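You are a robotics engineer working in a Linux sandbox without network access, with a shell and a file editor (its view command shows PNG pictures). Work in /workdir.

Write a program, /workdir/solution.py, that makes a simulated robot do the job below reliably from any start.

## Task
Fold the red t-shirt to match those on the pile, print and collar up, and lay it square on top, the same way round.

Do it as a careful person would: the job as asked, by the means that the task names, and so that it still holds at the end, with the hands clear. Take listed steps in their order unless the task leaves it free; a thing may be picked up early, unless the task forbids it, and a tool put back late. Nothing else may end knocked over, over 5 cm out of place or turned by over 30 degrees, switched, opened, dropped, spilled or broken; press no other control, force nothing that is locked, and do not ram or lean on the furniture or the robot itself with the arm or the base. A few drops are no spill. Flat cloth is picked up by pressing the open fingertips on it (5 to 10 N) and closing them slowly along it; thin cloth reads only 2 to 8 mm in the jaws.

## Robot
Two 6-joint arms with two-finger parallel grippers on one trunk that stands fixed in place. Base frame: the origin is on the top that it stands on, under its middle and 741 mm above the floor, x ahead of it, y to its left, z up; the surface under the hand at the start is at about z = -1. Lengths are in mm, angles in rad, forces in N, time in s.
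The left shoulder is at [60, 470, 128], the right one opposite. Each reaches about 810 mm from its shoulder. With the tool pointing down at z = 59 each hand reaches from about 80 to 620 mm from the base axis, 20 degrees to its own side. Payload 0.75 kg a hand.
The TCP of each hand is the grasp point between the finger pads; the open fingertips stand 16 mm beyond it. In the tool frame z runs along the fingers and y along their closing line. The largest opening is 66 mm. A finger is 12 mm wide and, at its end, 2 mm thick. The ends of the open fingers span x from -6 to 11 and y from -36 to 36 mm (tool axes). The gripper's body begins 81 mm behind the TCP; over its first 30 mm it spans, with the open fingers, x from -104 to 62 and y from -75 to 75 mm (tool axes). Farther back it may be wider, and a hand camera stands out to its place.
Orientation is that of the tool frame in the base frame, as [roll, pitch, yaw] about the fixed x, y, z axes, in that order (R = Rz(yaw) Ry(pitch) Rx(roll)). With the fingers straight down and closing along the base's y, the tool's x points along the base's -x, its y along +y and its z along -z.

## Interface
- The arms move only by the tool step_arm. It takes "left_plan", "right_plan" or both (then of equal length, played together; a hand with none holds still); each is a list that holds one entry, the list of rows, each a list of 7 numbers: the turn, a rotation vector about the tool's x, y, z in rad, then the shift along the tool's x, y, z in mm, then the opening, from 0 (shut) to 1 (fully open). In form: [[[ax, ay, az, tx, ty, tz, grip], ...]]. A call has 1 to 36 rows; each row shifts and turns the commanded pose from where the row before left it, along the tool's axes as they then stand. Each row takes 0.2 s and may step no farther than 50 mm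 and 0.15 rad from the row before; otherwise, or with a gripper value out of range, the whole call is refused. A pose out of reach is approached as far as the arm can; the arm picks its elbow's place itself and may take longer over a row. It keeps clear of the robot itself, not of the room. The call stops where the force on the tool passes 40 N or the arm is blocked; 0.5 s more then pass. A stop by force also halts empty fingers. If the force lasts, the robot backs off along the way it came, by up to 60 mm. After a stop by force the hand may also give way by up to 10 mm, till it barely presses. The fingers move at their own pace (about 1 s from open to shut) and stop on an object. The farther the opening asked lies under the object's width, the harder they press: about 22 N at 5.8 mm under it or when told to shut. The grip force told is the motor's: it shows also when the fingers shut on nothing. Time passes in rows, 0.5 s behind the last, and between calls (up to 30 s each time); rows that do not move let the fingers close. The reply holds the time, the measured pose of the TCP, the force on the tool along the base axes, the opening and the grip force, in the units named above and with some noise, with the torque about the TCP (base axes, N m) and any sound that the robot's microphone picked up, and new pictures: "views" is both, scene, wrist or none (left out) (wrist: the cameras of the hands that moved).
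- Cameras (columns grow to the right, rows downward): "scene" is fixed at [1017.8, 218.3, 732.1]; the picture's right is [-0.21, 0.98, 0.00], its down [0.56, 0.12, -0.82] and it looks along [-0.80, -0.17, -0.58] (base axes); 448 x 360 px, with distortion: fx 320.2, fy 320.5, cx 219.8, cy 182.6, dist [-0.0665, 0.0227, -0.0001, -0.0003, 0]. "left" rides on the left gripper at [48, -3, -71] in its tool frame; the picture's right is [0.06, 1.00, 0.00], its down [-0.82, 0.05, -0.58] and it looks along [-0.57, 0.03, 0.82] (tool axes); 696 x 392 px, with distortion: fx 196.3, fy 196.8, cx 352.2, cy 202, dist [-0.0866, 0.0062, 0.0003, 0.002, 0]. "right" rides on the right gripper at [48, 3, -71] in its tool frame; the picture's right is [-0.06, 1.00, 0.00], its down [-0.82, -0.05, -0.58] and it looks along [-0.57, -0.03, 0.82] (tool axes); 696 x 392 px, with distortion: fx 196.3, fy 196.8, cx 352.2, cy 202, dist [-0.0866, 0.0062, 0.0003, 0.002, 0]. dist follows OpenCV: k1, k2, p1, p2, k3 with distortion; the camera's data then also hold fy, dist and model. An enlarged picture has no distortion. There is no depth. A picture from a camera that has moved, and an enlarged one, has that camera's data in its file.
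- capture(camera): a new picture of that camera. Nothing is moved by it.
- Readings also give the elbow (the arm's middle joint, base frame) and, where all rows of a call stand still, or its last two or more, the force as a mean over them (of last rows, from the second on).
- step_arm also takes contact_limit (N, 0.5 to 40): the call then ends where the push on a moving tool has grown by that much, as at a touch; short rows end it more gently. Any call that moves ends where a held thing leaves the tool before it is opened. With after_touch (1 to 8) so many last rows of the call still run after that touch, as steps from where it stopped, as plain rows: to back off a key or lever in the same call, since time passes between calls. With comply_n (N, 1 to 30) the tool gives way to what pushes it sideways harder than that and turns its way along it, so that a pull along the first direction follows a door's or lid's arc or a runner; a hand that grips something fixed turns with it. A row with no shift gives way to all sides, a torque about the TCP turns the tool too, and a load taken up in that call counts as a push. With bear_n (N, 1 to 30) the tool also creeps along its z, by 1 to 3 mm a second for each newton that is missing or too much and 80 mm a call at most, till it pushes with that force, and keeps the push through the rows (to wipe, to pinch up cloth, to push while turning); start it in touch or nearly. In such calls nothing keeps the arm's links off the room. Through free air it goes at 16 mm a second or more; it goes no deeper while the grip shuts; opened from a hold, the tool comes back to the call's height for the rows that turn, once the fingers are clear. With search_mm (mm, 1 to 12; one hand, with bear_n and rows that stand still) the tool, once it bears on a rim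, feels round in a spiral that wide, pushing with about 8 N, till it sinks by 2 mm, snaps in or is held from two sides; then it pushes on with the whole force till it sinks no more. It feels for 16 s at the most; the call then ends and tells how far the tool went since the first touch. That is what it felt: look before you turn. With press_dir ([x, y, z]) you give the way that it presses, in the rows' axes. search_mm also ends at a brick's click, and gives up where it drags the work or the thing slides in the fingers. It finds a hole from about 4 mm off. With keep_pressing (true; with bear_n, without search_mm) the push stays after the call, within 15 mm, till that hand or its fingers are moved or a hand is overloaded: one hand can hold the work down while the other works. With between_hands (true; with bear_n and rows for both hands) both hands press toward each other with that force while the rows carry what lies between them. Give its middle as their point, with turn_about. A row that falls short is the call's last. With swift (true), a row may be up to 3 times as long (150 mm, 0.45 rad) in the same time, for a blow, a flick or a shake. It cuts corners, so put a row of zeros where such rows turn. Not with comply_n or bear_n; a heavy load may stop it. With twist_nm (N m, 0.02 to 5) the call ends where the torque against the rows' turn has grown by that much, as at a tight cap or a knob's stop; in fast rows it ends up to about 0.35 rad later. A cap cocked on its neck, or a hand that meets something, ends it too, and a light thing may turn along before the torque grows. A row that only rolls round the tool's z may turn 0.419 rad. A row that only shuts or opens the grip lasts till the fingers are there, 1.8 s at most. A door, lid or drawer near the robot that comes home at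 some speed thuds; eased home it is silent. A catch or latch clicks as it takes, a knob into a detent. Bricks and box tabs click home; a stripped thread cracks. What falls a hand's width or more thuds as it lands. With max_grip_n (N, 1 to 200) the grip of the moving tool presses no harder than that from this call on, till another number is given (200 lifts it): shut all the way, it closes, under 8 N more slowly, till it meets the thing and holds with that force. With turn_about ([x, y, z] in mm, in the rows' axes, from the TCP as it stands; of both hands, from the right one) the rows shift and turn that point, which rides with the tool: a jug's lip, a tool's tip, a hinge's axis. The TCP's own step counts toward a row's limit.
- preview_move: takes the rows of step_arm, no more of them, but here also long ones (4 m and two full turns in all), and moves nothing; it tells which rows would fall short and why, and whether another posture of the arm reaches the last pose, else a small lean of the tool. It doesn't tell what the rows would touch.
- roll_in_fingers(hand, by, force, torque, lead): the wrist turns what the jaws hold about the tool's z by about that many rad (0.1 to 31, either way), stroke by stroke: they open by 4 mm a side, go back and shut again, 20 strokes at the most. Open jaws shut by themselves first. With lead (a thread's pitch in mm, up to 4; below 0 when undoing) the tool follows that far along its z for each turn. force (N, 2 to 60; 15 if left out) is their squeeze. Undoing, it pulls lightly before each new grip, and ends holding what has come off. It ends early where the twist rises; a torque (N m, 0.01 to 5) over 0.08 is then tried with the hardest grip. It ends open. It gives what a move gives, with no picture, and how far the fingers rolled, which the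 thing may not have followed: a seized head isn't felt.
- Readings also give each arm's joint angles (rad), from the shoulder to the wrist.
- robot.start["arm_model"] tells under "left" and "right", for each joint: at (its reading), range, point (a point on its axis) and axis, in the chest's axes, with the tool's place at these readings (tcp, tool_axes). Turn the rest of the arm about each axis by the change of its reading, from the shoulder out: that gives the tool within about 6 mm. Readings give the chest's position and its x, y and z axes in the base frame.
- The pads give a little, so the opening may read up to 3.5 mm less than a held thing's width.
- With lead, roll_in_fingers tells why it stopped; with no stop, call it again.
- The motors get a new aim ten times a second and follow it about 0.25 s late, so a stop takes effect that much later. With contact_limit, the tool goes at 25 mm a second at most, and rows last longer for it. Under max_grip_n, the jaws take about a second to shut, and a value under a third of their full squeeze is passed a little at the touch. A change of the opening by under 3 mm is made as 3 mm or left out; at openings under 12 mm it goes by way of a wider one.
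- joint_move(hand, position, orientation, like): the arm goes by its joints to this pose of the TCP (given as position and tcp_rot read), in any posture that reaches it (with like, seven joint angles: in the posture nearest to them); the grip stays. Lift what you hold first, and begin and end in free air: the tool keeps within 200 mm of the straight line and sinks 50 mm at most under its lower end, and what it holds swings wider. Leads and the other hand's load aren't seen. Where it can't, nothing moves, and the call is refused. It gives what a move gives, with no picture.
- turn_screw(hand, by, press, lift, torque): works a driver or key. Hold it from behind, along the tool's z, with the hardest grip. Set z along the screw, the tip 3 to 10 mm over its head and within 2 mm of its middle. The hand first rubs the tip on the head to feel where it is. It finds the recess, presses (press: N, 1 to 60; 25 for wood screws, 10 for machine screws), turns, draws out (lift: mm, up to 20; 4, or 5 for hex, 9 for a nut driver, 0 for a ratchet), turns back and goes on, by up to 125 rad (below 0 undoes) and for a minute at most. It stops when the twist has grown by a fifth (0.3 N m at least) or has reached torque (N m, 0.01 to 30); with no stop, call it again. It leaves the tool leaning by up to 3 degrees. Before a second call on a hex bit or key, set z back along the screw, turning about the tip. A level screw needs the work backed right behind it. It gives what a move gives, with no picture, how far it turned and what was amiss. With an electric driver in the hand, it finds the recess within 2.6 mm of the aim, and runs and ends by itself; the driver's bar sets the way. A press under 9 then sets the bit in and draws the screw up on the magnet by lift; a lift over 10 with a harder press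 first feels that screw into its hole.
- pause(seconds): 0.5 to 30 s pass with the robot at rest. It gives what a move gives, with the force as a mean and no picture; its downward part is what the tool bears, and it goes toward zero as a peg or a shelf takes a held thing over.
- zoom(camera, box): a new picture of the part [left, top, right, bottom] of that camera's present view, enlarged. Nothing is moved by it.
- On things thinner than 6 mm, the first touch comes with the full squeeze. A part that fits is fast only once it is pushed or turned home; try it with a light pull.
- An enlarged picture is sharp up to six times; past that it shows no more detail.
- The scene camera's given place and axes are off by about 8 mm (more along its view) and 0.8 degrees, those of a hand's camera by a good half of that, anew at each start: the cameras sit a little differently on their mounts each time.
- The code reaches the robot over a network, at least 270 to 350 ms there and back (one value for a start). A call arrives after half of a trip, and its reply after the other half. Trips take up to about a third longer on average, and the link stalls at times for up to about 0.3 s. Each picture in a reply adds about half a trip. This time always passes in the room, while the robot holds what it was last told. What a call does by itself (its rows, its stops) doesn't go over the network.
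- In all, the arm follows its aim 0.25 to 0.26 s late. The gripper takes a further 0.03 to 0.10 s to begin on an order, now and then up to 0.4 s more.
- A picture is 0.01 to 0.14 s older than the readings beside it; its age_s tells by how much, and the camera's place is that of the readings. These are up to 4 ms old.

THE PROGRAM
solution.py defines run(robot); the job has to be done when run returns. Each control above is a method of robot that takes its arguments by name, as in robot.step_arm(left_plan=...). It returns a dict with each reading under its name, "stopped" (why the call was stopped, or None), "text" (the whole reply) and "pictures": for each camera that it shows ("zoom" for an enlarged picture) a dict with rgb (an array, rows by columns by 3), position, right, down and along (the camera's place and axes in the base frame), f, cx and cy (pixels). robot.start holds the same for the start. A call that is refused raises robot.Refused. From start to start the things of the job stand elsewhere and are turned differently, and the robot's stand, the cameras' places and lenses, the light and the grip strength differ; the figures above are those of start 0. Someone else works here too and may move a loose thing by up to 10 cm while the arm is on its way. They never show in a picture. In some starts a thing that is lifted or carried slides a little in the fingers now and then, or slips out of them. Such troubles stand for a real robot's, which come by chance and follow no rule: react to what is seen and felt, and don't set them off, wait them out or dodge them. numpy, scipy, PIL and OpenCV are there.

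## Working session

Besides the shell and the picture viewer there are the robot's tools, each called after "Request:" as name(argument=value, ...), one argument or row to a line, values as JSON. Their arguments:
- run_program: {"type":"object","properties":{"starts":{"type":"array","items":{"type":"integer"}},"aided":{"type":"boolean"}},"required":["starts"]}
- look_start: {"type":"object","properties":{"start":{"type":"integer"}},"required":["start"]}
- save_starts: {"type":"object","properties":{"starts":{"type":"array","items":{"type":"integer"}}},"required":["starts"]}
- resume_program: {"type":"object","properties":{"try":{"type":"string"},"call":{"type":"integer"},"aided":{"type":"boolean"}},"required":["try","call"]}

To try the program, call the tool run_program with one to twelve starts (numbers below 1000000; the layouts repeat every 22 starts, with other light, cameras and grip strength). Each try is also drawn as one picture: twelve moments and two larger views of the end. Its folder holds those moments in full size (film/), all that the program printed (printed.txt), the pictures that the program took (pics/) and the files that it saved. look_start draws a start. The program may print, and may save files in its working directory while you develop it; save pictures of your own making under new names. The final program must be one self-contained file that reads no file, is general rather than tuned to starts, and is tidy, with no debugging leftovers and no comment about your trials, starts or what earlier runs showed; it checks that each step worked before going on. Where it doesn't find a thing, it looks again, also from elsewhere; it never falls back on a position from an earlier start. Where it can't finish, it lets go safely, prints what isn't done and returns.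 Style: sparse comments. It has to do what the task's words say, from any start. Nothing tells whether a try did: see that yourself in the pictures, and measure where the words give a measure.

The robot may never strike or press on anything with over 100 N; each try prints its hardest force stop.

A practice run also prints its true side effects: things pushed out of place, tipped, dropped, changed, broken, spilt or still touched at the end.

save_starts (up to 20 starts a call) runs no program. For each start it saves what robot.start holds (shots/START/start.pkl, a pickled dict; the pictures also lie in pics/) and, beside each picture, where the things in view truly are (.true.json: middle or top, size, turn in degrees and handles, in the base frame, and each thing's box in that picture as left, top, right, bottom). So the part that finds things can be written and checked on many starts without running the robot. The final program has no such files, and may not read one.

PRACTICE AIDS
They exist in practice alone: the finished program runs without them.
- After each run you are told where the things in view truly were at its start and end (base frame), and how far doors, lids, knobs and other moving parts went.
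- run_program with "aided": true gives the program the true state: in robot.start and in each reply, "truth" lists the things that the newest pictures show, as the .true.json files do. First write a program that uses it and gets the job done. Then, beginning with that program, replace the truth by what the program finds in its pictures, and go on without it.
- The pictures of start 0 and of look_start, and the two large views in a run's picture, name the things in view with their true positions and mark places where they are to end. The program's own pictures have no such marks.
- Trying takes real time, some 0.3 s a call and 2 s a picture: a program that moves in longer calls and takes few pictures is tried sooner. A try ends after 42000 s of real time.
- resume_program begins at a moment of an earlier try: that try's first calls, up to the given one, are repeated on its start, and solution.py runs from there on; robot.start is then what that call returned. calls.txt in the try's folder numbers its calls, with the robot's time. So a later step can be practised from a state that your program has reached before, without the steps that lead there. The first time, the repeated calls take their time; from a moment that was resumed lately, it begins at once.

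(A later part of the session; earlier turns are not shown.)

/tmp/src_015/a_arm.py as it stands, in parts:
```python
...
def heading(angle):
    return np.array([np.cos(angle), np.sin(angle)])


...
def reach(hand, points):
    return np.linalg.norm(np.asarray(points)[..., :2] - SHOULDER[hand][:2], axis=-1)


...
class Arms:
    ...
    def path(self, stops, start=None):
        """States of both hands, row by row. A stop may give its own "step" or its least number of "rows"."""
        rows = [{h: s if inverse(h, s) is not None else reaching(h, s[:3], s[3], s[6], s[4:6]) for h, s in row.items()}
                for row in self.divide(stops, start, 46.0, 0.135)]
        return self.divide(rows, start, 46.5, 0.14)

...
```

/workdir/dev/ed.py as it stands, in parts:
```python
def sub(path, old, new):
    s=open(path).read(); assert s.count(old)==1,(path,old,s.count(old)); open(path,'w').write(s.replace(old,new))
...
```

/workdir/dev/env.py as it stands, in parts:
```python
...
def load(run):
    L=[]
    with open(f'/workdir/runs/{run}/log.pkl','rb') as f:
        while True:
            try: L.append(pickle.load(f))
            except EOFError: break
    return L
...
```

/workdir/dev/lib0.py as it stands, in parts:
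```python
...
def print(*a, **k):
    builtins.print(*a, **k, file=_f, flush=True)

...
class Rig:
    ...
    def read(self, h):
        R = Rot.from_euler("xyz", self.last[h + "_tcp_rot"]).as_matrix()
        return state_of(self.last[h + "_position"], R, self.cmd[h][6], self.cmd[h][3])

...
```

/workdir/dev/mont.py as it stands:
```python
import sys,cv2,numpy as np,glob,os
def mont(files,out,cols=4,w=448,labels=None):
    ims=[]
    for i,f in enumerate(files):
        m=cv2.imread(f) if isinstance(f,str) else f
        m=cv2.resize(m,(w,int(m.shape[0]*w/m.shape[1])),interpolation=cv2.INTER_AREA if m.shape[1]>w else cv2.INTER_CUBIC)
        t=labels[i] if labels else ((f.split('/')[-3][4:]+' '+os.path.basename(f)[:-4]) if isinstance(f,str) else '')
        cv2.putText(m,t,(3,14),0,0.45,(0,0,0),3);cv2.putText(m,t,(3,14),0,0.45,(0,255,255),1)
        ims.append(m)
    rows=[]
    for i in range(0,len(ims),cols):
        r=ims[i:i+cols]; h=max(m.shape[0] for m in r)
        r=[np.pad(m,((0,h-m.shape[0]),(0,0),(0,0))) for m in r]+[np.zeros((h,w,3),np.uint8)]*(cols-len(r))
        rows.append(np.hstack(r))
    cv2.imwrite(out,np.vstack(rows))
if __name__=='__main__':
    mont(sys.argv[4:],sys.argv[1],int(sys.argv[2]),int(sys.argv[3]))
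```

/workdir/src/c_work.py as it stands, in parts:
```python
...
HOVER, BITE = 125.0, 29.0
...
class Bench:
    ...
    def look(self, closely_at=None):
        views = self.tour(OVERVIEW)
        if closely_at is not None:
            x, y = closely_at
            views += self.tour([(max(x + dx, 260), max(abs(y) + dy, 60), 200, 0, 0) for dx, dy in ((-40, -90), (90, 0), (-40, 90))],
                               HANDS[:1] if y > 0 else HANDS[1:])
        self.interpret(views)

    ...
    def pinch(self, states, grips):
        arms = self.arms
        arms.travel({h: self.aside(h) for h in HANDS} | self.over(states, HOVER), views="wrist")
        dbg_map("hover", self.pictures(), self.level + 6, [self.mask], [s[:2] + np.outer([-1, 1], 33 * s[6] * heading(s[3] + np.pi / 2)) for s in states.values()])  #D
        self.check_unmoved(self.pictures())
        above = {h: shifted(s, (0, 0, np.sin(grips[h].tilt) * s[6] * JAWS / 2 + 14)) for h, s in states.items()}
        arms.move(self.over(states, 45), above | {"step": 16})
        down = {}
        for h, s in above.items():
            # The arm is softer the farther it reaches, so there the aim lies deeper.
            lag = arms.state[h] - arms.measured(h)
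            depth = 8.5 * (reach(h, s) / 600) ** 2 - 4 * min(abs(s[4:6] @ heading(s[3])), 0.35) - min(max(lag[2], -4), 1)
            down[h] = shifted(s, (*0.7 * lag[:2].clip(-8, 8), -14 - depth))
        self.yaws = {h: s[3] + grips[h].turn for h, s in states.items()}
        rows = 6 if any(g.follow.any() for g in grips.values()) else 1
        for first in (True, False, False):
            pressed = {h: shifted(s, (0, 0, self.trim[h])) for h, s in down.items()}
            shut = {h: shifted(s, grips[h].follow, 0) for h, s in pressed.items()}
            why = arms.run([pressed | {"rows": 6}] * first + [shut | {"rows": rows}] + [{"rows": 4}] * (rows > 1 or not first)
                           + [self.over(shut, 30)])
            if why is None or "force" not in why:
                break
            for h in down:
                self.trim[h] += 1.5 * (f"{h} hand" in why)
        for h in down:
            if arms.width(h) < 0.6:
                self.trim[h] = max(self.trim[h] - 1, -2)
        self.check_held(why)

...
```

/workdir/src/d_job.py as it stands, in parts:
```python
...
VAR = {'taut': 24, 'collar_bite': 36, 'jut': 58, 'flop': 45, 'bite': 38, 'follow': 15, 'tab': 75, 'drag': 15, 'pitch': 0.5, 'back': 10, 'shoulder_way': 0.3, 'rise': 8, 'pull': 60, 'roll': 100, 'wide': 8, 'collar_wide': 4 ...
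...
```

```bash
cd /workdir && sed -n 1,250p src/d_job.py
```

```text
# ---------------------------------------------------------------- the steps of the job

BODY_WIDTH, BODY_LENGTH = 345.0, 465.0
SLEEVE, SHOULDER_TIP, SHOULDER_SLOPE, PRINT_UP = 85.0, 394.0, 0.64, 314.0
COLLAR_LINE = np.r_[np.linspace([0, BODY_LENGTH - 10], [-200, BODY_LENGTH - 10], 5), [[-260, 410], [-330, 370]]]
RIM = np.array([p for p in itertools.product(np.linspace(-0.5, 0.5, 5), repeat=2) if 0.5 in np.abs(p)])
GYRATION = 90.0
VAR = {'taut': 24, 'collar_bite': 36, 'jut': 58, 'flop': 45, 'bite': 38, 'follow': 15, 'tab': 75, 'drag': 15, 'pitch': 0.5, 'back': 10, 'shoulder_way': 0.3, 'rise': 8, 'pull': 60, 'roll': 100, 'wide': 8, 'collar_wide': 4}


def partly(yaws, grips, share):
    """The hands' yaws when they have made only a share of their turns."""
    return {h: yaws[h] - (1 - share) * grip.turn for h, grip in grips.items()}


def cramped(hand, points):
    """By how much points lie too near the trunk, or too far behind it, for a hand."""
    behind = np.where(points[..., 1] * SIDE[hand] > 60, 90, 120) - points[..., 0]
    return np.maximum(np.maximum(160 - np.linalg.norm(points, axis=-1), behind), 0)


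class Job(Bench):
    @property
    def hands(self):
        """The hand on the pile's side, and the other one."""
        return HANDS if self.pile.centre[1] > 0 else HANDS[::-1]

    @property
    def strip_width(self):
        return self.pile.width - 3

    @property
    def flap(self):
        """How much of each side is folded in; a soft crease takes up a little more."""
        return (BODY_WIDTH - self.strip_width) / 2 - 4

    @property
    def print_area(self):
        return area((self.ink > 0.4) & self.mask)

    def take(self, grips, *legs, **limits):
        """Pinches the cloth, unless the arms could not carry it along the legs."""
        states = self.plan(grips, *legs, **limits)
        if states:
            self.pinch(states, grips)
        return bool(states)

    def handle(self, grips, *legs, onward=(0, 0), outward=0, **limits):
        if not self.take(grips, *legs, **limits):
            return False
        for leg in legs:
            self.carry(*leg(self.yaws))
        self.let_go(onward, outward)
        return True

    def tip_pairs(self):
        """Pairs of tips for the left and right hand. Sleeves and hem corners lie far apart and away from the print."""
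        ink = sum(cloth_map(self.views, self.level + z)[1] for z in (10, 25, 40)) * morph(self.mask, cv2.MORPH_DILATE, 10)
        near_print = cv2.GaussianBlur(ink, (0, 0), 45 / CELL)
        near_print /= near_print.max() + 1e-3

        def merit(pair):
            left, right = pair
            apart = left[0] - right[0]
            again = all(any(np.linalg.norm(tip[0] - p) < 80 for p in self.released) for tip in pair)
            return (np.linalg.norm(apart) + 20 * unit(apart)[1] - 300 * (left[2] + right[2]) - 400 * again
                    - 200 * sample(near_print, [left[0], right[0]]).sum())

        pairs = [p for p in itertools.permutations(tips(self.mask), 2) if unit(p[0][0] - p[1][0])[1] > -0.3]
        dbg("pairs", [(round(merit(p)), p[0][0].round().tolist(), p[1][0].round().tolist()) for p in sorted(pairs, key=merit, reverse=True)[:3]])  #D
        return [dict(zip(HANDS, p)) for p in sorted(pairs, key=merit, reverse=True)]

    def find_place(self, angles, handed, resting, border, reaches):
        """The frame that keeps resting points on the table, a border off the pile and (hand, point, least, most) in reach."""
        origins = GRID[::3, ::3].reshape(-1, 2)
        origins = origins[(origins[:, 0] > 60) & (abs(origins[:, 1]) < 480)]
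        options = []
        for angle in angles:
            frame = Flank([0, 0], angle, handed)
            cost = 3 * np.maximum(15 - self.table_room(origins[:, None] + frame.place(resting)).min(axis=1), 0)
            if len(border):
                cost += np.maximum(45 - self.pile.distance(origins[:, None] + frame.place(border)).min(axis=1), 0) ** 2 / 100
            for hand, point, least, most in reaches:
                points = origins + frame.place(point)
                distance = reach(hand, points)
                cost += ((distance - distance.clip(least, most)) ** 2 + cramped(hand, points) ** 2) / 40
                cost += 0.03 * abs(distance - distance.clip(least + 60, most - 80))
            options.append(Flank(origins[cost.argmin()], angle, handed))
            options[-1].cost = cost.min() + 15 * abs(angle - np.mean(angles))
        return min(options, key=lambda frame: frame.cost)

    def lane(self, length, span, farthest, border, grips):
        """A place to lay the shirt out, away from the robot, so that the hands get at the next (hand, point) grips."""
        inner, outer = self.hands
        reaches = [(h, [way * span / 2, up], least, most) for h, way in ((inner, 1), (outer, -1))
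                   for up, least, most in ((-20, 190, 680), (length - BITE, 230, farthest))]
        resting = [[-60, 0], [60, 0], [-150, length - 5], [150, length - 5]]
        return self.find_place(-SIDE[inner] * np.radians(np.arange(-5, 56, 5)), SIDE[inner], resting,
                               [*border, [0, 0], [0, length / 2]], reaches + [(h, p, 245, 660) for h, p in grips])

    def across(self, lane, up, z, span, yaws, tilt=0.0):
        """A stop with the hands across a lane. Tilt lowers the one on the pile's side."""
        return self.holding({h: (*lane.place([half * np.cos(tilt), up]), z - half * np.sin(tilt))
                             for h, half in zip(self.hands, (span / 2, -span / 2))}, yaws, spread=0.65 * abs(tilt))

    def shake_out(self, pair):
        """Lifts the shirt by two tips, holds one above the other so that it unrolls, and lays it down."""
        lane = self.lane(320, 435, 725, np.linspace([175, -40], [240, 310], 5), zip(self.hands, ([150, 0], [-150, 0])))
        aloft = Flank([320, -210 * lane.handed], 0, lane.handed)
        grips = {h: TipGrip(tip, wrap(lane.angle + SIDE[h] * np.pi / 2 - angle_of(tip[1]))) for h, tip in pair.items()}
        span = min(np.linalg.norm(grips["left"].point - grips["right"].point), 420)

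        def lift(yaws):
            return [self.across(aloft, 0, 200, span, yaws), self.across(aloft, 0, 320, max(span, 290), yaws, 0.5)]

        def stretch(yaws):
            return [self.across(aloft, 0, 320, 425, yaws, 0.5) | {"step": 5}]

        def lay(yaws, wide=435):
            return [self.across(aloft, 0, 380, wide - 15, yaws, 1.0)] + [self.across(lane, up, z, wide, yaws) for up, z in (
                (100, 450), (-20, 400), (-20, 330), (300, 50), (315, 30), (290, 12))]

        dbg("shake_out", lane.corner, np.degrees(lane.angle).round(), round(lane.cost))  #D
        if not self.take(grips, lift, stretch, lay, dearest=2):
            return False
        self.carry(*lift(self.yaws))
        taut = self.arms.run(stretch(self.yaws), contact_limit=25)
        self.check_held(None)
        reached = np.linalg.norm((self.arms.measured("left") - self.arms.measured("right"))[:3])
        self.carry(*(lay(self.yaws, reached - 10) if taut else lay(self.yaws)))
        self.let_go()
        return True

    def spread_out(self, flank):
        """Hangs the shirt up by its hem, so that the shoulders fall open, and lays it out, pleated where room is short."""
        inner, outer = self.hands
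        span = min(flank.width, BODY_WIDTH + 5) - 2 * BITE
        lanes = {length: self.lane(length, span, 660, [[170, 25], [210, 140], [160, 240], [160, length]],
                                   [(inner, [105, 25]), (outer, [120, length - 15])])
                 for length in (330, 360, 390, BODY_LENGTH)}
        length, lane = min(lanes.items(), key=lambda item: item[1].cost - 0.25 * item[0])
        corners = sorted((edge_near(self.mask, flank.place([out, 0])) for out in (-BITE, BITE - flank.width)),
                         key=lambda p: p @ heading(lane.angle - np.pi / 2))
        grips = {h: EdgeGrip(p + BITE * flank.up, -flank.up, unit(p - q)) for h, p, q in zip(HANDS, corners, corners[::-1])}
        grips["left"].turn = grips["right"].turn = turn = wrap(lane.angle + np.pi / 2 - angle_of(corners[0] - corners[1]))
        hang, pleat = BODY_LENGTH - BITE + 14, (BODY_LENGTH - length) / 2

        def lift(yaws):
            start = np.mean(corners, axis=0) + 100 * flank.up
            return [self.across(Flank(start + share * (lane.corner - start), lane.angle - (1 - share) * turn, lane.handed),
                                0, z, span, partly(yaws, grips, share)) for share, z in ((0, 250), (0.3, 440), (0.7, 490), (1, 480))]

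        def lay(yaws):
            ahead = length - 100
            return [self.across(lane, up, z, span, yaws) | {"step": step} for up, z, step in (
                (-35, hang + 14, 12), (30, hang - 25, 14), (90, hang - 85, 25), (ahead, hang - ahead, 46),
                (ahead - pleat, hang - ahead - pleat, 46), (length - BITE, 15, 46))]

        dbg("spread_out", lane.corner, np.degrees(lane.angle).round(), length, round(lane.cost), round(span))  #D
        if self.handle(grips, lift, lay, onward=40 * lane.up):
            self.laid = lane.angle + np.pi
        return self.laid is not None

    def draw_in(self, pair):
        """Draws the shirt by one of two tips, so that they come to lie side by side between the arms."""
        spots = GRID[::4, ::4].reshape(-1, 2)
        crowded = 5 * np.maximum(50 - self.room(spots), 0)
        half = np.linalg.norm(pair["left"][0] - pair["right"][0]) / 2
        ahead = 310 + 0.5 * (310 - np.mean([tip[0][0] for tip in pair.values()]))
        goals = {h: spots[np.argmin(np.linalg.norm(spots - [ahead, half * SIDE[h] - 70 * SIDE[self.hands[0]]], axis=1) + crowded)]
                 for h in HANDS}
        middle = GRID[self.mask].mean(axis=0)
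        for end in sorted(HANDS, key=lambda h: -np.linalg.norm(goals[h] - middle)):
            tip, goal = pair[end], goals[end]
            hand = min(HANDS, key=lambda h: abs(reach(h, tip[0]) - 380))
            grip = TipGrip(tip, np.clip(wrap(angle_of(goal - middle) - angle_of(tip[1])), -1, 1))
            dbg("draw_in", tip[0], goal)  #D
            if np.linalg.norm(goal - tip[0]) > 70 and self.handle(
                    {hand: grip}, lambda yaws: [self.holding({hand: (*goal, z)}, yaws, step=35) for z in (35, 10)]):
                return True
        return False

    def folding_place(self):
        """Where the near crease should lie for folding: collar toward the pile, all later grips within reach."""
        sleeve_hand, hem_hand = self.hands
        side, seam = SIDE[sleeve_hand], self.flap - BODY_WIDTH
        resting = [[0, 0], [0, BODY_LENGTH - 25], [seam + 15, 15], [seam - SLEEVE + 35, 340]]
        reaches = [(hem_hand, [0, 0], 190, 600), (sleeve_hand, [0, BODY_LENGTH - 50], 245, 600),
                   (hem_hand, [seam + 15, BITE], 245, 600), (sleeve_hand, [seam - SLEEVE + 25, 335], 0, 660),
                   (hem_hand, [15 - self.strip_width, BODY_LENGTH - 25], 0, 570), (sleeve_hand, [-15, 280], 0, 600)]
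        return self.find_place(side * np.radians(np.arange(86, 111, 4)), side, resting, COLLAR_LINE, reaches)

    def turn_over(self, flank):
        """Hangs the shirt up by a line along one side, and lays it toward the robot with its other face up.

        What lies beyond that line falls to the upper side, so a shirt that lay print up gets its first fold this way.
        """
        sleeve_hand, hem_hand = self.hands
        goal, upper, inset = self.folding_place(), flank, BITE
        if self.print_area > 1500:
            chest, inset = print_frame(self.ink, self.mask, flank.angle), self.flap
            upper = Flank(chest.place([-flank.handed * BODY_WIDTH / 2, -PRINT_UP]), chest.angle, flank.handed)
        out, up = upper.own(GRID[self.mask]).T
        top, usual = up[abs(out + inset) < 3].max(initial=0), SHOULDER_TIP + SHOULDER_SLOPE * inset
        grips = {hem_hand: EdgeGrip(edge_near(self.mask, flank.place([-inset, 0])) + BITE * flank.up, -flank.up),
                 sleeve_hand: EdgeGrip(upper.place([-inset, top - BITE - 3]), upper.way(heading(np.pi / 2 - VAR['shoulder_way'])), bite=BITE + 2)}
        held = {hem_hand: BITE - 10, sleeve_hand: np.clip(top, usual - 15, usual + 3) - BITE - 13 + VAR['taut']}
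        start, mean = np.mean([g.point for g in grips.values()], axis=0) - 100 * flank.out, np.mean(list(held.values()))
        angle = angle_of(grips[sleeve_hand].point - grips[hem_hand].point)
        grips["left"].turn = grips["right"].turn = turn = wrap(goal.angle - angle)
        body = BODY_WIDTH - inset
        drop = body + SLEEVE

        def lift(yaws):
            stops = []
            for share, z in ((0, 180), (0.25, drop - 60), (0.5, drop + 25), (0.75, drop + 35), (1, drop + 35)):
                frame = Flank(start + share * (goal.place([-200, mean]) - start), angle + share * turn, goal.handed)
                stops.append(self.holding({h: (*frame.place([0, (u - mean) * min(0.94 + share / 8, 1)]), z) for h, u in held.items()},
                                          partly(yaws, grips, share)))
            return stops

        def lay(yaws):
            return [self.holding({h: (*goal.place([-away, u]), z) for h, u in held.items()}, yaws, step=step)
                    for away, z, step in ((drop + pull, drop + 35, 30), (drop + pull, drop + 12, 8), (body + pull, body, 22),
                                          (85, 80, 35), (0, 16, 25))]

        for pull in range(VAR['pull'], -60, -20):
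            dbg("turn_over", inset, goal.corner, np.degrees(goal.angle).round(), round(goal.cost), pull, round(top))  #D
            if self.handle(grips, lift, lay, outward=25):
                self.laid = goal.angle
                return True
        return False

    def arc(self, flank, held, creases, yaws):
        """Stops that swing held points of a flank over a crease that runs along it."""
        stops = []
        for angle in np.radians([50, 90, 130, 160, 180]):
            points = {h: (*flank.place([creases[h] + (p[0] - creases[h]) * np.cos(angle), p[1]]),
                          18 + 0.7 * (p[0] - creases[h]) * np.sin(angle)) for h, p in held.items()}
            stops.append(self.holding(points, yaws, 0.16 * angle * flank.out, step=30))
        return stops

    def fold_side(self, flank):
        """Folds the second side in by its hem corner and cuff, so that the shirt is as wide as the pile."""
        sleeve_hand, hem_hand = self.hands
        out, up = flank.own(GRID[self.mask]).T
        cuff = flank.place([out.max() - 38, up[abs(out - out.max() + 25) < 5].mean()])
        grips = {hem_hand: EdgeGrip(edge_near(self.mask, flank.place([0, BITE])) - BITE * flank.out, flank.out, -flank.up),
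                 sleeve_hand: EdgeGrip(cuff, flank.out, bite=34)}
        held = {h: flank.own(grip.point) for h, grip in grips.items()}
```

```bash
cd /workdir && sed -n 250,470p src/d_job.py
```

```text
        held = {h: flank.own(grip.point) for h, grip in grips.items()}
        rungs = np.arange(30, flank.length - 50, 10)
        slope, far = theilslopes([out[abs(up - r) < 5].min() for r in rungs], rungs, method="joint")[:2]
        creases = {h: far + slope * p[1] + self.strip_width for h, p in held.items()}
        held[sleeve_hand][1] += 6
        dbg("fold_side", held, creases)  #D
        return self.handle(grips, lambda yaws: self.arc(flank, held, creases, yaws), onward=-38 * flank.out)

    def sides_at(self, box, up):
        """Where the shirt's two sides lie across a box."""
        own = box.own(GRID[self.mask])
        return np.percentile(own[abs(own[:, 1] - up) < 8, 0], [0.5, 99.5])

    def fold_in_half(self, strip, hands):
        """Lifts the shoulders, which draws the hem within reach, and lays them on it."""
        own = strip.own(GRID[self.mask])
        collar, hem = np.percentile(own[:, 1], 99.8), -strip.length / 2
        near_first = sorted(self.sides_at(strip, collar - 65) + [17, -17], key=lambda a: a * strip.across[0])
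        corners = {h: np.array([a, own[abs(own[:, 0] - a) < 4, 1].max()]) for h, a in zip(hands, near_first)}
        grips = {h: EdgeGrip(strip.place(p - [0, VAR['collar_bite']]), strip.up, bite=VAR['collar_bite'], leeway=0.3) for h, p in corners.items()}
        jut = VAR['jut']
        fold_edge = np.linspace([-strip.width / 2, (hem + collar - jut) / 2], [strip.width / 2, (hem + collar - jut) / 2], 7)
        draw = next(d for d in range(0, 355, 5) if self.pile.distance(strip.place(fold_edge + [0, d])).min() < 32
                    or max(reach(h, strip.place([p[0], hem + d])) for h, p in corners.items()) < 585 or d == 350
                    or max(reach(h, strip.place(p + [0, d - 170])) for h, p in corners.items()) > 750 and d > 150)
        wide = 1 + VAR['collar_wide'] / 85

        def at(neck, z, yaws, aside, lean):
            """A stop for the neck's place along the strip, were it to lie level."""
            return self.holding({h: (*strip.place([wide * p[0] + aside, neck + collar - p[1] + VAR['collar_bite']]), z) for h, p in corners.items()},
                                yaws, lean * strip.up, step=30)

        def lift(yaws):
            return [self.holding({h: (*strip.place(p + [0, up - VAR['collar_bite']]), z) for h, p in corners.items()}, yaws, step=32)
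                    for up, z in ((0, 100), (draw - 125, 225))]

        def lay(yaws, end=hem + draw, aside=0):
            return [at(end - jut + back, z, yaws, aside * (1 - back / 290), lean)
                    for back, z, lean in ((265, VAR['roll'] + 10, 0), (110, VAR['roll'], 0.1), (25, 60, 0.2), (0, 27, 0.3))]

        dbg("fold_in_half", strip.centre.round(), round(strip.width), round(strip.length), collar, corners, draw, jut)  #D
        if not self.take(grips, lift, lay):
            return False
        self.carry(*lift(self.yaws), views="both")
        across, up = strip.own(GRID[cloth_map(self.pictures(), self.level + 8)[0]]).T
        near_hem, end, aside = (abs(across) < strip.width / 2 + 35) & (abs(up - hem - draw) < 90), hem + draw, 0
        if area(near_hem) > 3000:
            end = np.percentile(up[near_hem], 4)
            sides = np.percentile(across[near_hem & (up < end + 50)], [2, 98])
            aside = sides.mean() - wide * np.mean(near_first) if abs(np.ptp(sides) - strip.width) < 30 else 0
        dbg("hem end", hem + draw, end, aside)  #D
        dbg_map("drawn", self.pictures(), self.level + 8, [cloth_map(self.pictures(), self.level + 8)[0]], [strip.place([[-120, end], [120, end]])])  #D
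        self.carry(*lay(self.yaws, end, aside))
        self.let_go(-VAR['flop'] * strip.up)
        return True

    def stack(self, packet):
        """Lifts the folded shirt by both sides of its open end, and lays it on the pile fold first."""
        pile, bite = self.pile, VAR['bite']
        up = np.percentile(packet.own(GRID[self.mask])[:, 1], 99.5) - VAR['tab']
        sides = dict(zip(HANDS, sorted(self.sides_at(packet, up), key=lambda a: -a * pile.across[1])))
        grips = {h: LayerGrip(packet.place([a - np.sign(a) * bite, up]), np.sign(a) * packet.across, bite) for h, a in sides.items()}
        grips["left"].turn = grips["right"].turn = turn = wrap(pile.angle - packet.angle)
        half = self.strip_width / 2 - (bite - 12) / 2 - VAR['follow'] + VAR['wide']
        top, end = pile.height - self.level + 5, pile.length / 2 + 8 - VAR['tab']
        hang = end + pile.length / 2 + 8
        first = end - hang - VAR['drag']

        def over(frame, up, z, yaws, pitch=0.0, step=30):
            return self.holding({h: (*frame.place([np.sign(a) * half, up]), z) for h, a in sides.items()},
                                yaws, pitch * frame.up, LayerGrip.tilt, step=step)

        def lift(yaws):
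            start = packet.place([0, up - 0.5 * hang])
            return [over(Box(start + share * (pile.place([0, first]) - start), packet.angle + share * turn), 0,
                         top + hang + 30, partly(yaws, grips, share)) for share in np.linspace(0, 1, 5)]

        def touch(yaws):
            return [over(pile, up, top + z, yaws, pitch) for up, z, pitch in (
                (first, hang + 5, 0), (end - 75, 100, VAR['pitch']), (end - 22, 58, VAR['pitch']))]

        def lay(yaws):
            return [over(pile, end - 20 - VAR['back'], top + 22, yaws, VAR['pitch'], 15), over(pile, end, top + 14, yaws, 0, 15)]

        dbg("stack", packet.centre, packet.angle, packet.width, packet.length, turn, sides)  #D
        return self.handle(grips, lift, touch, lay, outward=28)

    def awkwardness(self, pile):
        """By how much a pile misses the zone in which both hands can lay a shirt on it."""
        misses = []
        for h in HANDS:
            across = SIDE[h] * np.sign(pile.across[1]) * (pile.width / 2 - 30)
            spots = pile.place([[across, -pile.length / 2 - 25], [across, pile.length / 2 - 50]])
            misses += [reach(h, spots) - reach(h, spots).clip([230, 190], [735, 680]), cramped(h, spots)]
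        return np.linalg.norm(misses)

    def intrusion(self, pile):
        """How far a pile reaches into the middle of the table, which is needed for folding."""
        return max(160 - (pile.place(RIM * [pile.width, pile.length])[:, 1] * SIDE[self.hands[0]]).min(), 0)

    def slides(self):
        """Arcs along which a push on one side moves the pile, as (effort, its poses, that side, the push's slant)."""
        pile = self.pile
        for face, slant, distance, turn in itertools.product(range(4), np.linspace(-0.3, 0.3, 5), range(15, 340, 15),
                                                             np.linspace(-0.9, 0.9, 19)):
            way = pile.angle + (face - 1) * np.pi / 2 + slant
            if GYRATION ** 2 * abs(turn) / distance + 110 * abs(slant) < (78, 62)[face % 2]:
                yield 0.1 * distance + 15 * abs(turn) + 20 * abs(slant), [
                    Box(pile.centre + distance * k * np.sinc(turn * k / 2 / np.pi) * heading(way + turn * k / 2),
                        pile.angle + turn * k, pile.width, pile.length) for k in np.linspace(0, 1, 5)]

    def pushing(self, poses):
        """Stops at which the open fingertips of one hand push a box through its poses, or None."""
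        first, way = poses[0], poses[2].own(poses[3].centre) - poses[2].own(poses[1].centre)
        inward = heading(np.round(angle_of(way) / np.pi * 2) * np.pi / 2)
        beside = GYRATION ** 2 * (poses[3].angle - poses[1].angle) * np.array([way[1], -way[0]]) / (way @ way)
        place = beside - way * (abs(inward) @ [first.width, first.length] / 2 + 5 + beside @ inward) / (way @ inward)
        steps = [(first, 55, 90), (first, 45, 10), *((p, 0, 10) for p in poses), (poses[-1], 20, 14), (poses[-1], 30, 90)]
        for lean, hand in itertools.product((0.5 if self.stacked else 0.35, 0.3, 0.2, 0.6, 0.1), self.hands):
            ahead = bearing(hand, poses[2].place(place))
            yaw = ahead + wrap(angle_of(poses[2].place(inward) - poses[2].centre) + np.pi - ahead)
            states = [np.array([*p.place(place - back * inward), self.floor + z, yaw + p.angle - poses[2].angle,
                                *lean * (p.place(inward) - p.centre), 1]) for p, back, z in steps]
            if all(inverse(hand, s, 1) is not None for s in states[1:-1]):
                states = [reaching(hand, s[:3], s[3], 1, s[4:6]) for s in states]
                if all(arm_balls(hand, s, self.fixed) is not None for s in states):
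                    return [{hand: s} for s in states]
        return None

    def shove(self, cost, both_ways=True):
        """Slides the pile to where cost is least, and from where it can be slid back. Returns False if no push helps."""
        keep_off = depth_in(self.mask)

        def crowding(poses):
            points = np.concatenate([p.place(RIM * [p.width, p.length]) for p in poses])
            return max(25 - self.table_room(points).min(), 0) + max(35 + sample(keep_off, points).max(), 0)

        present = cost(self.pile)
        options = [(cost(poses[-1]) + effort + 3 * crowding(poses[2:]), poses)
                   for effort, poses in self.slides() if cost(poses[-1]) < present - 18]
        for _, poses in sorted(options, key=lambda o: o[0])[:300]:
            stops = self.pushing(poses)
            if stops and sample(keep_off, [s[:2] for stop in stops for s in stop.values()]).max() < -45 and (
                    not both_ways or self.pushing(poses[::-1])):
                dbg("shove", stops[2], round(present), round(cost(poses[-1])), poses[-1].centre.round(), np.degrees(poses[-1].angle).round())  #D
                self.arms.travel({h: self.aside(h) for h in HANDS} | stops[0], views="both")
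                self.check_unmoved(self.pictures())
                self.arms.move(*(stop | {"step": 22} for stop in stops[1:]))
                self.set_pile(lost := self.pile.carried_to(poses[-1]))
                self.look(poses[-1].centre)
                if self.pile is lost:
                    raise Setback("the pile is not where it was pushed")
                return True
        return False

    def shove_until(self, cost, enough, **options):
        for _ in range(4):
            if cost(self.pile) < enough or not self.shove(cost, **options):
                break

    def clear_folding_place(self):
        if self.intrusion(self.pile) > 45:
            self.shove(lambda pile: self.intrusion(pile) + 0.6 * self.awkwardness(pile))

    def misplacement(self, pile):
        return np.hypot(np.linalg.norm(pile.centre - self.home.centre), 90 * wrap(pile.angle - self.home.angle))

    def inspect(self):
        """Checks how the shirt lies on the pile, and from then on takes the two as one."""
        self.look(self.pile.centre)
        pile = self.pile
        top = folded_top(self.views, self.cloth & (pile.distance(GRID) < 80), self.level, angle=pile.angle)
        dbg_map("end", self.views, pile.height + 20, [], [pile])  #D
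        if top is None:
            raise Setback("the shirt does not lie on the pile")
        dbg("TOP", pile.own(top.centre).round(), round(top.width), round(top.length), np.degrees(wrap(top.angle - pile.angle)).round(), top.height - self.level, (pile.own(top.print) - pile.own(pile.print)).round(), pile.distance(outline(top.mask)).max().round())  #D
        if abs(wrap(top.angle - pile.angle)) > 0.3:
            raise Setback("the shirt lies askew")
        self.under_top = Box(top.own(pile.centre), wrap(pile.angle - top.angle), pile.width, pile.length)
        self.pile.height, self.pile.mask = top.height, top.mask
        self.set_pile(pile)
        self.stacked = True

    def next_step(self):
        """Does what the shirt's present shape calls for, and returns its name."""
        self.clear_folding_place()
        side, ink = SIDE[self.hands[0]], self.print_area
        box = fit_box(self.mask, side * np.pi / 2)
        dbg("box", box.centre.round(), np.degrees(box.angle).round(), round(box.width), round(box.length), round(area(self.mask) / box.width / box.length, 2), "ink", ink)  #D
        if abs(box.width - self.pile.width) < 50 and abs(area(self.mask) / (box.width * box.length) - 1) < 0.1:
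            if ink > 2500 and abs(box.length - self.pile.length) < 45:
                self.shove_until(self.awkwardness, 30)
                if self.stack(fit_box(self.mask, box.angle + np.pi)):
                    self.stacked = "unchecked"
                    return "stack"
            if ink < 600 and abs(box.length - BODY_LENGTH) < 45 and box.width < 245 and any(
                    self.fold_in_half(box, hands) for hands in (self.hands, self.hands[::-1])):
                return "half"
        found, self.laid = flanks(self.mask, self.laid), None
        dbg("flanks", [(f.corner.round().tolist(), round(np.degrees(f.angle)), f.handed, round(f.doubt), round(f.width), round(f.length), int(f.open)) for f in found])  #D
        for flank in found:
            if ink < 600 and flank.length > BODY_LENGTH - 30 and flank.width < BODY_WIDTH - 40 and flank.neat and self.fold_side(flank):
                return "side"
        for flank in found:
            if flank.open and flank.handed == -side and self.turn_over(flank):
                return "turn"
        for flank in found:
            if self.spread_out(flank):
                return "spread"
        for pair in self.tip_pairs()[:4]:
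            if self.shake_out(pair):
                return "shake"
            if self.draw_in(pair):
                return "draw"
        raise Setback("the shirt is out of reach")
```

```bash
cd /workdir && cat dev/e5.py dev/build.py dev/ed.py dev/tr.py dev/all6.sh; cat dev/t6.py; cat src/z_dbg.py
```

```text
def experiment(robot):
    VAR.update(VARS.get(int(os.getcwd().split('start')[-1]), {}))
    j = Job(robot)
    j.survey()
    dbg_keep("floor", (j.floor, vars(j.pile)))
    done = []
    for k in range(11):
        try:
            what = j.next_step()
        except Setback as e:
            what = "!" + str(e)[:40]; dbg("SETBACK", e)
            j.put_down()
        done.append(what)
        if what == "stack":
            try:
                j.inspect()
                j.shove_until(j.misplacement, 32, both_ways=False)
            except Setback as e:
                done.append("!" + str(e))
            break
        j.look()
        if len(done) - len(set(done)) > 2 or time.time() - _t0 > 4200: break
    print(*done, j.arms.reply["t"])
a, b, c = {'bite': 30, 'follow': 21}, {'bite': 24, 'follow': 18}, {'bite': 38, 'follow': 15}
p, q, r = {'pitch': 0.5, 'back': 25}, {'pitch': 0.6, 'back': 0}, {'pitch': 0.3, 'back': 25}
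VARS = {330: a | p, 331: b | q, 333: c | r, 334: a | q, 336: b | r, 337: c | p, 339: a | r, 341: b | p, 342: c | q, 344: a | p | {'tab': 50}, 346: a | q | {'tab': 50}, 347: c | q | {'tab': 50}}
import sys,re,glob
"""python3 dev/build.py [final | experiment file]"""
arg=sys.argv[1] if len(sys.argv)>1 else None
parts=[open(f).read().rstrip('\n')+'\n' for f in sorted(glob.glob('/workdir/src/[a-y]_*.py'))]
src='\n\n'.join(parts)
if arg=='final':
    src=''.join(l for l in src.splitlines(True) if not l.rstrip().endswith('#D'))
else:
    if arg: src+='\n\n'+open(arg).read()
    src+=open('/workdir/src/z_dbg.py').read()
compile(src,'solution.py','exec')
open('/workdir/solution.py','w').write(src)
print(len(src.splitlines()),'lines')
def sub(path, old, new):
    s=open(path).read(); assert s.count(old)==1,(path,old,s.count(old)); open(path,'w').write(s.replace(old,new))
def block(path, first, upto, new):
    s=open(path).read(); a=s.index(first); b=s.index(upto,a+1) if upto else len(s); open(path,'w').write(s[:a]+new+s[b:])
A,B,C,D=['/workdir/src/'+n for n in('a_arm.py','b_see.py','c_work.py','d_job.py')]
"""python3 dev/tr.py run starts : true corners at each stage"""
exec(open('/workdir/dev/env.py').read())
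import re
I=lambda a:str(np.round(a).astype(int).tolist()).replace(' ','')
for s in sys.argv[2:]:
    r=f'{int(sys.argv[1]):03d}_start{s}'; L=load(r); txt=open(f'runs/{r}/verbose.txt').read()
    who={int(m[1]):m[2] for m in re.finditer(r'^\[(\d+)\] (\S+)',txt,re.M)}
    stage={}; cur=''; goal=None; G={}
    for l in txt.splitlines():
        w=l.split()[0] if l.split() else ''
        if w in('shake_out','spread_out','turn_over','fold_side','fold_in_half','stack'): cur=w
        if w=='turn_over':
            m=re.search(r'\[ *([-\d.]+) +([-\d.]+) *\] ([-\d.]+)',l); a=np.radians(float(m[3])); goal=Flank([float(m[1]),float(m[2])],a,-np.sign(a))
        m=re.match(r'\[(\d+)\]',l)
        if m: stage[int(m[1])]=cur; G[int(m[1])]=goal
    looks={int(m[1]) for m in re.finditer(r'^look (\d+)',txt,re.M)}
    print('==',s); pile=None; seen=set()
    for n,w,k,o in L:
        T=o.get('truth',[]) if o else []
        P=[t for t in T if 'fold' in t['name']]
        if P: p=max(P,key=lambda t:t['centre'][2]); pile=Box(p['centre'][:2],np.radians(p['yaw']+90)); pz=p['centre'][2]+10.5
        t=[t for t in T if t['name']=='red t-shirt']
        if not t or G.get(n) is None or stage[n] not in os.environ.get('ST','turn_over fold_side fold_in_half stack'): continue
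        if not (n in looks and stage[n] not in seen or stage[n] in os.environ.get('ALL','-') and 'carry' in who[n]): continue
        if n in looks: seen={stage[n]}
        t=t[0]; pts=np.array(t['own_corners']+[t['neck']])
        f=pile if stage[n]=='stack' else G[n]; z0=pz if stage[n]=='stack' else pz-42
        print(n,stage[n][:9],*[I([*f.own(p[:2]),p[2]-z0]) for p in pts],'top',round(t['top_z']-z0),*([I(f.own(np.array(t['corners'])[:,:2]))] if stage[n] in('stack','fold_in_half') else []))
cd /workdir; python3 dev/t6.py 110 111 113 114 116 117 119 121 2>&1 | cut -c1-250 > /tmp/o1 & python3 dev/t6.py 122 123 128 129 14 16 5 61 2>&1 | cut -c1-250 > /tmp/o2; wait; cat /tmp/o1 /tmp/o2
"""plan all steps on ideal shapes"""
exec(open('/workdir/dev/env.py').read()); exec(open('/workdir/dev/fake.py').read())
C=pickle.load(open('/workdir/dev/cache.pkl','rb'))
dbg_move=lambda *a:None; dbg_map=lambda *a:None
Job.check_unmoved=lambda *a:None
def box(d):
    b=Box([0,0],0); b.print=np.zeros(2); vars(b).update(d); return b
def poly(P):
    m=np.zeros(GRID.shape[:2],np.uint8); cv2.fillPoly(m,[np.round((np.array(P)-CORNER)/CELL)[:,::-1].astype(np.int32)],1); return m>0
last=[None]; _dbg=dbg
LANES=[]
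def dbg(*a):
    if a[0] in('shake_out','spread_out','turn_over','fold_in_half'): LANES.append(a if a[0]!='turn_over' else (a[0],)+a[2:])
    if a[0]=='shove': last[0]=a[4],np.radians(a[5])
    if a[0]=='no plan' and len(a)>2 or '-v' in sys.argv: _dbg(*a)
def moved(j,at=None):
    p=Box(*last[0],j.pile.width,j.pile.length); p.height=j.pile.height; p.mask=j.pile.mask; p.print=p.centre; j.set_pile(p); R.append('push')
Job.look=moved
class NoView:
    ink=cloth=clear=None
    def from_above(self,h,*l): return [np.zeros(GRID.shape[:2],np.float32)]*(len(l)+1)
Job.pictures=lambda j:[NoView()]
for k,c in C.items():
    if [a for a in sys.argv[1:] if a!='-v'] and k not in sys.argv[1:]: continue
    t=time.time()
    j=Job(Fake(c['start'])); j.level=j.floor=c['level']; j.table=box(c['table']); j.fixed=np.r_[STAND_BALLS,[[*j.table.place([0,j.table.length/2+10+1e5]),0,1e5]]] if c['pile']['centre'][1]<0 else STAND_BALLS; j.set_pile(box(c['pile'])); j.mask=c['mask']; j.ink=0*j.mask; j.home=Box(j.pile.centre,j.pile.angle)
    R=[]; ok=lambda n,v: R.append(n if v else n.upper()+'-FAILS')
    side=SIDE[j.hands[0]]; LANES.clear()
    j.clear_folding_place(); ok('shake',j.shake_out(c['pair']))
    l=LANES[0]; l=Flank(l[1],np.radians(l[2]),side)
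    j.mask=poly(l.place([(-172,0),(172,0),(172,215),(245,300),(225,320),(-225,320),(-245,300),(-172,215)]))
    ok('spread',any(j.spread_out(f) for f in flanks(j.mask)))
    l=LANES[-1]; n=l[3]; l=Flank(l[1],np.radians(l[2]),side)
    H=np.array([(62,0),(225,85),(200,165),(160,160),(172,n)]); m=poly(l.place(np.r_[H,H[::-1]*[-1,1]]))
    for name,ink in (('turnUP',1),('turnDOWN',0)):
        j.mask=m; j.ink=ink*1.0*(poly(l.place([[-80,110],[80,110],[80,140],[-80,140]]))|poly(l.place([[-80,160],[80,160],[80,190],[-80,190]]))); F=[f for f in flanks(m,l.angle+np.pi) if f.handed==-side and f.open]
        j.clear_folding_place(); ok(name,F and j.turn_over(F[0]))
    g=j.folding_place(); g=Flank(g.place([30,0]),g.angle,g.handed); j.mask=poly(g.place([[-30,0],[-30,412],[-110,465],[-235,465],[-435,338],[-383,258],[-345,290],[-345,0]])); j.ink=1.0*poly(g.place([[-252,280],[-92,280],[-92,350],[-252,350]]))
    ok('again',j.turn_over([f for f in flanks(j.mask) if f.handed==-side][0]))
    g=j.folding_place(); g=Flank(g.place([70,0]),g.angle,g.handed)
    j.mask=poly(g.place([[-75,0],[-75,442],[-110,465],[-235,465],[-435,338],[-383,258],[-345,290],[-345,0]]))
    ok('side',j.fold_side([f for f in flanks(j.mask) if f.open][0]))
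    j.mask=poly(g.place([[-70,0],[-70,440],[-110,465],[-235,465],[-275,440],[-275,0]]))
    ok('half',any(j.fold_in_half(fit_box(j.mask,side*np.pi/2),hs) for hs in (j.hands,j.hands[::-1])))
    e=LANES[-1][-2]-55
    j.mask=poly(g.place([[-70,e],[-70,e+240],[-275,e+240],[-275,e]]))
    j.shove_until(j.awkwardness,30)
    P,PA,AW=j.pile.centre,j.pile.angle,j.awkwardness(j.pile)
    ok('stack',j.stack(fit_box(j.mask,-side*np.pi/2)))
    j.mask=j.mask&False; j.stacked=True
    j.shove_until(j.misplacement,32,both_ways=False)
    print('#####',k,j.home.centre.round(),*[(l[1].round().astype(int).tolist(),*map(int,l[2:5 if l[0][1] in 'pu' else 4])) for l in LANES[:3]],e+55,round(reach(j.hands[0],g.place([-87,e+50]))),*R,P.round(),round(np.degrees(PA)),round(AW),round(j.misplacement(j.pile)),j.arms.reply['t'],round(time.time()-t),flush=True)


# ======================= development only
import os, pickle, time, traceback, inspect
_log, _t0, _n, _vf = [], time.time(), [0], [None]
np.set_printoptions(suppress=True, linewidth=200)


def dbg(*a):
    if _vf[0] is None:
        print(*a)
    else:
        print(*a, file=_vf[0], flush=True)


def dbg_move(arms, hands, n):
    o = arms.reply
    known = ("t:", "left_", "right_", "chest", "left joints allow", "right joints allow")
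    who = [f.function for f in inspect.stack(0)[2:6] if f.function not in ("move", "travel", "run")][:2]
    dbg(f"[{_n[0]}] {'<'.join(who)} t={o['t']} real={time.time() - _t0:.0f} rows={n}", 
        *[l[:110] for l in o["text"].split("\n") if not l.startswith(known)],
        *[f"| {h[0]} {arms.state[h][:3].round().astype(int)} e{(arms.measured(h) - arms.state[h])[:3].round().astype(int)} F{np.round(o[h + '_force']).astype(int)} w{o[h + '_gripper_width']}" for h in hands])


def dbg_why(arms, stops, start):
    for i, stop in enumerate(stops):
        for row in arms.path([stop], start=start):
            if not arms.fits(row):
                bad = [h + (" ik" if inverse(h, row[h]) is None else " hit") for h in HANDS if arm_balls(h, row[h], arms.obstacles) is None]
                return f"stop {i} {bad or 'each other'} " + str({h: row[h].round(1).tolist()[:6] for h in HANDS})
        start = row
    return "hover"


def truth(name="red t-shirt"):
    for n, what, kw, o in _log[::-1]:
        for x in o.get("truth", []):
            if x["name"] == name:
                return x


def mosaic(views, height):
    acc, ws = np.zeros(GRID.shape[:2] + (3,)), np.zeros(GRID.shape[:2])
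    for v in views:
        rgb, clear, one, steep = v.from_above(height, v.data["rgb"], v.clear, np.ones_like(v.grey))
        w = ((clear > .99) + 1e-4 * (one > .99)) * np.clip(steep, 0, 1) ** 14
        acc += rgb * w[..., None]; ws += w
    return (acc / (ws[..., None] + 1e-30)).astype(np.uint8)[..., ::-1].copy()


def dbg_map(name, views, height, masks=(), lines=(), points=()):
    im = cv2.resize(mosaic(views, height), None, fx=2, fy=2, interpolation=cv2.INTER_CUBIC)
    px = lambda p: np.round(((np.asarray(p)[..., :2] - CORNER) / CELL * 2 + .5)[..., ::-1]).astype(np.int32)
    for m, col in zip(masks, [(0, 255, 0), (255, 128, 0), (255, 255, 255)]):
        cs = cv2.findContours(m.astype(np.uint8), cv2.RETR_LIST, cv2.CHAIN_APPROX_NONE)[0]
        cv2.polylines(im, [c * 2 for c in cs], True, col, 1)
    for l in lines:
        if isinstance(l, Box):
            l = l.place(np.array([[0, 1], [1, 1], [1, -1], [-1, -1], [-1, 1], [0, 1], [0, .7]]) * [l.width / 2, l.length / 2])
        cv2.polylines(im, [px(l)], True, (255, 255, 0), 1)
    for p in points:
        cv2.circle(im, tuple(map(int, px(p))), 4, (0, 255, 255), 1)
    for x in range(-100, 750, 100):
        for y in range(-700, 750, 100):
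            cv2.drawMarker(im, tuple(map(int, px([x, y]))), (0, 0, 0) if x and y else (255, 0, 0), cv2.MARKER_CROSS, 5, 1)
    if _vf[0] is not None:
        cv2.imwrite(f"m{_n[0]:03d}_{name}.jpg", im)
    return im


class _Spy:
    def __init__(self, robot):
        self.robot, self.start = robot, robot.start
        self.keep("start", {}, robot.start)

    def keep(self, what, kw, o):
        o = dict(o)
        o["pictures"] = {c: {**{k: v for k, v in p.items() if k != "rgb"}, "jpg": cv2.imencode(".png", p["rgb"][..., ::-1])[1]} for c, p in o.get("pictures", {}).items()}
        _log.append((_n[0], what, kw, o))
        with open("log.pkl", "ab") as f:
            pickle.dump(_log[-1], f)

    def __getattr__(self, what):
        if what == "Refused":
            return self.robot.Refused
        def call(**kw):
            _n[0] += 1
            o = getattr(self.robot, what)(**kw)
            self.keep(what, kw, o)
            return o
        return call


def dbg_keep(name, value):
    if _vf[0] is not None:
        with open("log.pkl", "ab") as f:
            pickle.dump((_n[0], name, value, {}), f)


_run = globals().get("run")


def run(robot):
    _vf[0] = open("verbose.txt", "w")
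    try:
        (globals().get("experiment") or _run)(_Spy(robot))
    except Exception:
        dbg(traceback.format_exc())
        print("CRASH", traceback.format_exc().splitlines()[-1][:200])
    print(f"real {time.time() - _t0:.0f} s")
```

```bash
cd /workdir && cat dev/env.py && python3 - <<'E'
exec(open('/workdir/dev/env.py').read())
C=pickle.load(open('/workdir/dev/cache.pkl','rb'))
for k,c in C.items(): print(k,{h:round(reach(h,t[0])) for h,t in c['pair'].items()},end='; ')
E
grep -l . runs/015_*/verbose.txt | while read f; do grep -H "force" $f | cut -c1-220 | head -3; done
```

```text
import sys,glob,pickle
sys.path.insert(0,'/workdir/dev')
for f in sorted(glob.glob('/workdir/src/*.py')):
    exec(compile(open(f).read(),f,'exec'))
from mont import mont
def load(run):
    L=[]
    with open(f'/workdir/runs/{run}/log.pkl','rb') as f:
        while True:
            try: L.append(pickle.load(f))
            except EOFError: break
    return L
def rgb(o):
    for p in o.get('pictures',{}).values():
        if 'jpg' in p: p['rgb']=cv2.imdecode(p.pop('jpg'),1)[...,::-1].copy()
    return o
110 {'left': 728, 'right': 457}; 111 {'left': 138, 'right': 595}; 113 {'left': 671, 'right': 375}; 114 {'left': 727, 'right': 369}; 116 {'left': 570, 'right': 401}; 117 {'left': 660, 'right': 342}; 119 {'left': 228, 'right': 520}; 121 {'left': 490, 'right': 506}; 122 {'left': 496, 'right': 486}; 123 {'left': 185, 'right': 561}; 128 {'left': 710, 'right': 428}; 129 {'left': 651, 'right': 294}; 14 {'left': 555, 'right': 374}; 16 {'left': 635, 'right': 469}; 5 {'left': 617, 'right': 390}; 61 {'left': 522, 'right': 349}; runs/015_start330/verbose.txt:[13] feel_table<survey t=54.5 real=109 rows=23 stopped in row 23 (right hand): the force on the tool changed by as much as was asked;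 the commanded pose now  | l [469 439 -15] e[ 3  0 11] F[
runs/015_start333/verbose.txt:[13] feel_table<survey t=55.9 real=106 rows=23 stopped in row 23 (left hand): the force on the tool changed by as much as was asked; the commanded pose now l | l [185 208 -19] e[ 5  0 12] F[
runs/015_start334/verbose.txt:[13] feel_table<survey t=53.6 real=110 rows=23 stopped in row 21 (right hand): the force on the tool changed by as much as was asked; the commanded pose now  | l [337 384 -15] e[ 3 -1 11] F[
runs/015_start336/verbose.txt:[13] feel_table<survey t=55.3 real=102 rows=23 stopped in row 23 (right hand): the force on the tool changed by as much as was asked; the commanded pose now  | l [409 444 -21] e[ 4  0 11] F[
runs/015_start337/verbose.txt:[53] pinch<take t=218.2 real=1566 rows=8 stops so far: 1, the hardest at 50 N stopped in row 7 (right hand): the force on the tool passed its limit at 50 N (the readings are from after the |
runs/015_start337/verbose.txt:[84] shove<shove_until t=342.6 real=2620 rows=19 stops so far: 2, the hardest at 50 N stopped in row 6 (left hand): the force on the tool passed its limit at 40 N (the readings are from afte
runs/015_start339/verbose.txt:[17] pinch<take t=69.2 real=201 rows=8 stops so far: 1, the hardest at 40 N stopped in row 7 (left hand): the force on the tool passed its limit at 40 N (the readings are from after the  | l
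runs/015_start339/verbose.txt:[39] carry<handle t=163.2 real=1539 rows=28 stops so far: 2, the hardest at 96 N stopped in row 28 (left hand): the force on the tool passed its limit at 96 N (the readings are from after th
runs/015_start339/verbose.txt:SETBACK a move ended early: stopped in row 28 (left hand): the force on the tool passed its limit at 96 N (the readings are from after the stop); the commanded pose is now the measured one
runs/015_start341/verbose.txt:[13] feel_table<survey t=57.0 real=110 rows=23 stopped in row 23 (right hand): the force on the tool changed by as much as was asked; the commanded pose now  | l [350 470 -17] e[ 4 -1 12] F[
runs/015_start342/verbose.txt:[13] feel_table<survey t=55.2 real=104 rows=23 stopped in row 22 (right hand): the force on the tool changed by as much as was asked; the commanded pose now  | l [343 405 -18] e[ 5  0 13] F[
runs/015_start344/verbose.txt:[13] feel_table<survey t=54.8 real=96 rows=23 stopped in row 23 (right hand): the force on the tool changed by as much as was asked; the commanded pose now  | l [347 427 -16] e[ 4 -1  7] F[ 
runs/015_start346/verbose.txt:[13] feel_table<survey t=55.8 real=113 rows=23 stopped in row 23 (right hand): the force on the tool changed by as much as was asked; the commanded pose now  | l [470 470 -17] e[ 2  0 12] F[
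runs/015_start347/verbose.txt:[13] feel_table<survey t=56.3 real=112 rows=23 stopped in row 23 (right hand): the force on the tool changed by as much as was asked; the commanded pose now  | l [124 187 -16] e[ 3 -3 10] F[
```

```bash
cd /workdir && python3 - <<'E'
import sys; sys.path.insert(0,'dev')
from ed import *
sub(D,"for pull in range(VAR['pull'], -60, -20):","for pull in (VAR['pull'], 20, -20) if inset > BITE else (-20, -60):")
sub(C,"""            depth = 8.5 * (reach(h, s) / 600) ** 2 - 4 * min(abs(s[4:6] @ heading(s[3])), 0.35) - min(max(lag[2], -4), 1)
""","""            depth = (np.interp(reach(h, s), [180, 270, 400, 500, 600, 800], [-1.5, 1.7, 3.8, 5.9, 8.5, 15])
                     - 4 * min(abs(s[4:6] @ heading(s[3])), 0.35) - np.clip(lag[2], -4, 1))
""")
s=open('dev/e5.py').read()
s=s[:s.index("a, b, c =")]+"""t1, t2, t3 = {'taut': 18}, {'taut': 26}, {'taut': 34}
a, b = {'tab': 70}, {'tab': 80}
p, q = {'rise': 3}, {'rise': 12}
VARS = {440: t1 | a | p, 441: t2 | b | q, 443: t3 | a | q, 444: t1 | b | q, 446: t2 | a | p, 447: t3 | b | p, 449: t2, 451: t1 | a | q, 452: t2 | b | p, 453: t2, 458: t3 | a | p, 460: t2 | a | q}
"""
s=s.replace("""        j.look()
""","""        try:
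            j.look()
        except Setback as e:
            done.append("!look " + str(e)[:40]); break
""")
open('dev/e5.py','w').write(s)
sub('dev/tr.py',"a,-np.sign(a))","a,np.sign(a))")
E
python3 dev/t6.py 119 123 110 | cut -c1-250; python3 dev/build.py dev/e5.py
```

```text
##### 110 [289. 250.] ([202, -60], -25, 3) ([142, -82], -10, 390, 9) ([240, -412], 102, 36, 60) 285 621 shake spread turnUP turnDOWN again side half stack [289. 250.] 169 0 0 167.9 8
##### 119 [ 212. -262.] ([240, 45], 25, 2) ([135, 60], 10, 390, 8) ([240, 412], -102, 36, 60) 320 586 shake spread turnUP turnDOWN again side half push push stack push [ 366. -235.] 31 10 20 200.4 11
##### 123 [ 199. -198.] ([202, 52], 25, 2) ([135, 68], 10, 390, 8) ([240, 412], -102, 34, 60) 305 601 push shake spread turnUP turnDOWN again side half push push stack push [ 332. -229.] 14 18 11 204.7 13
1564 lines
```

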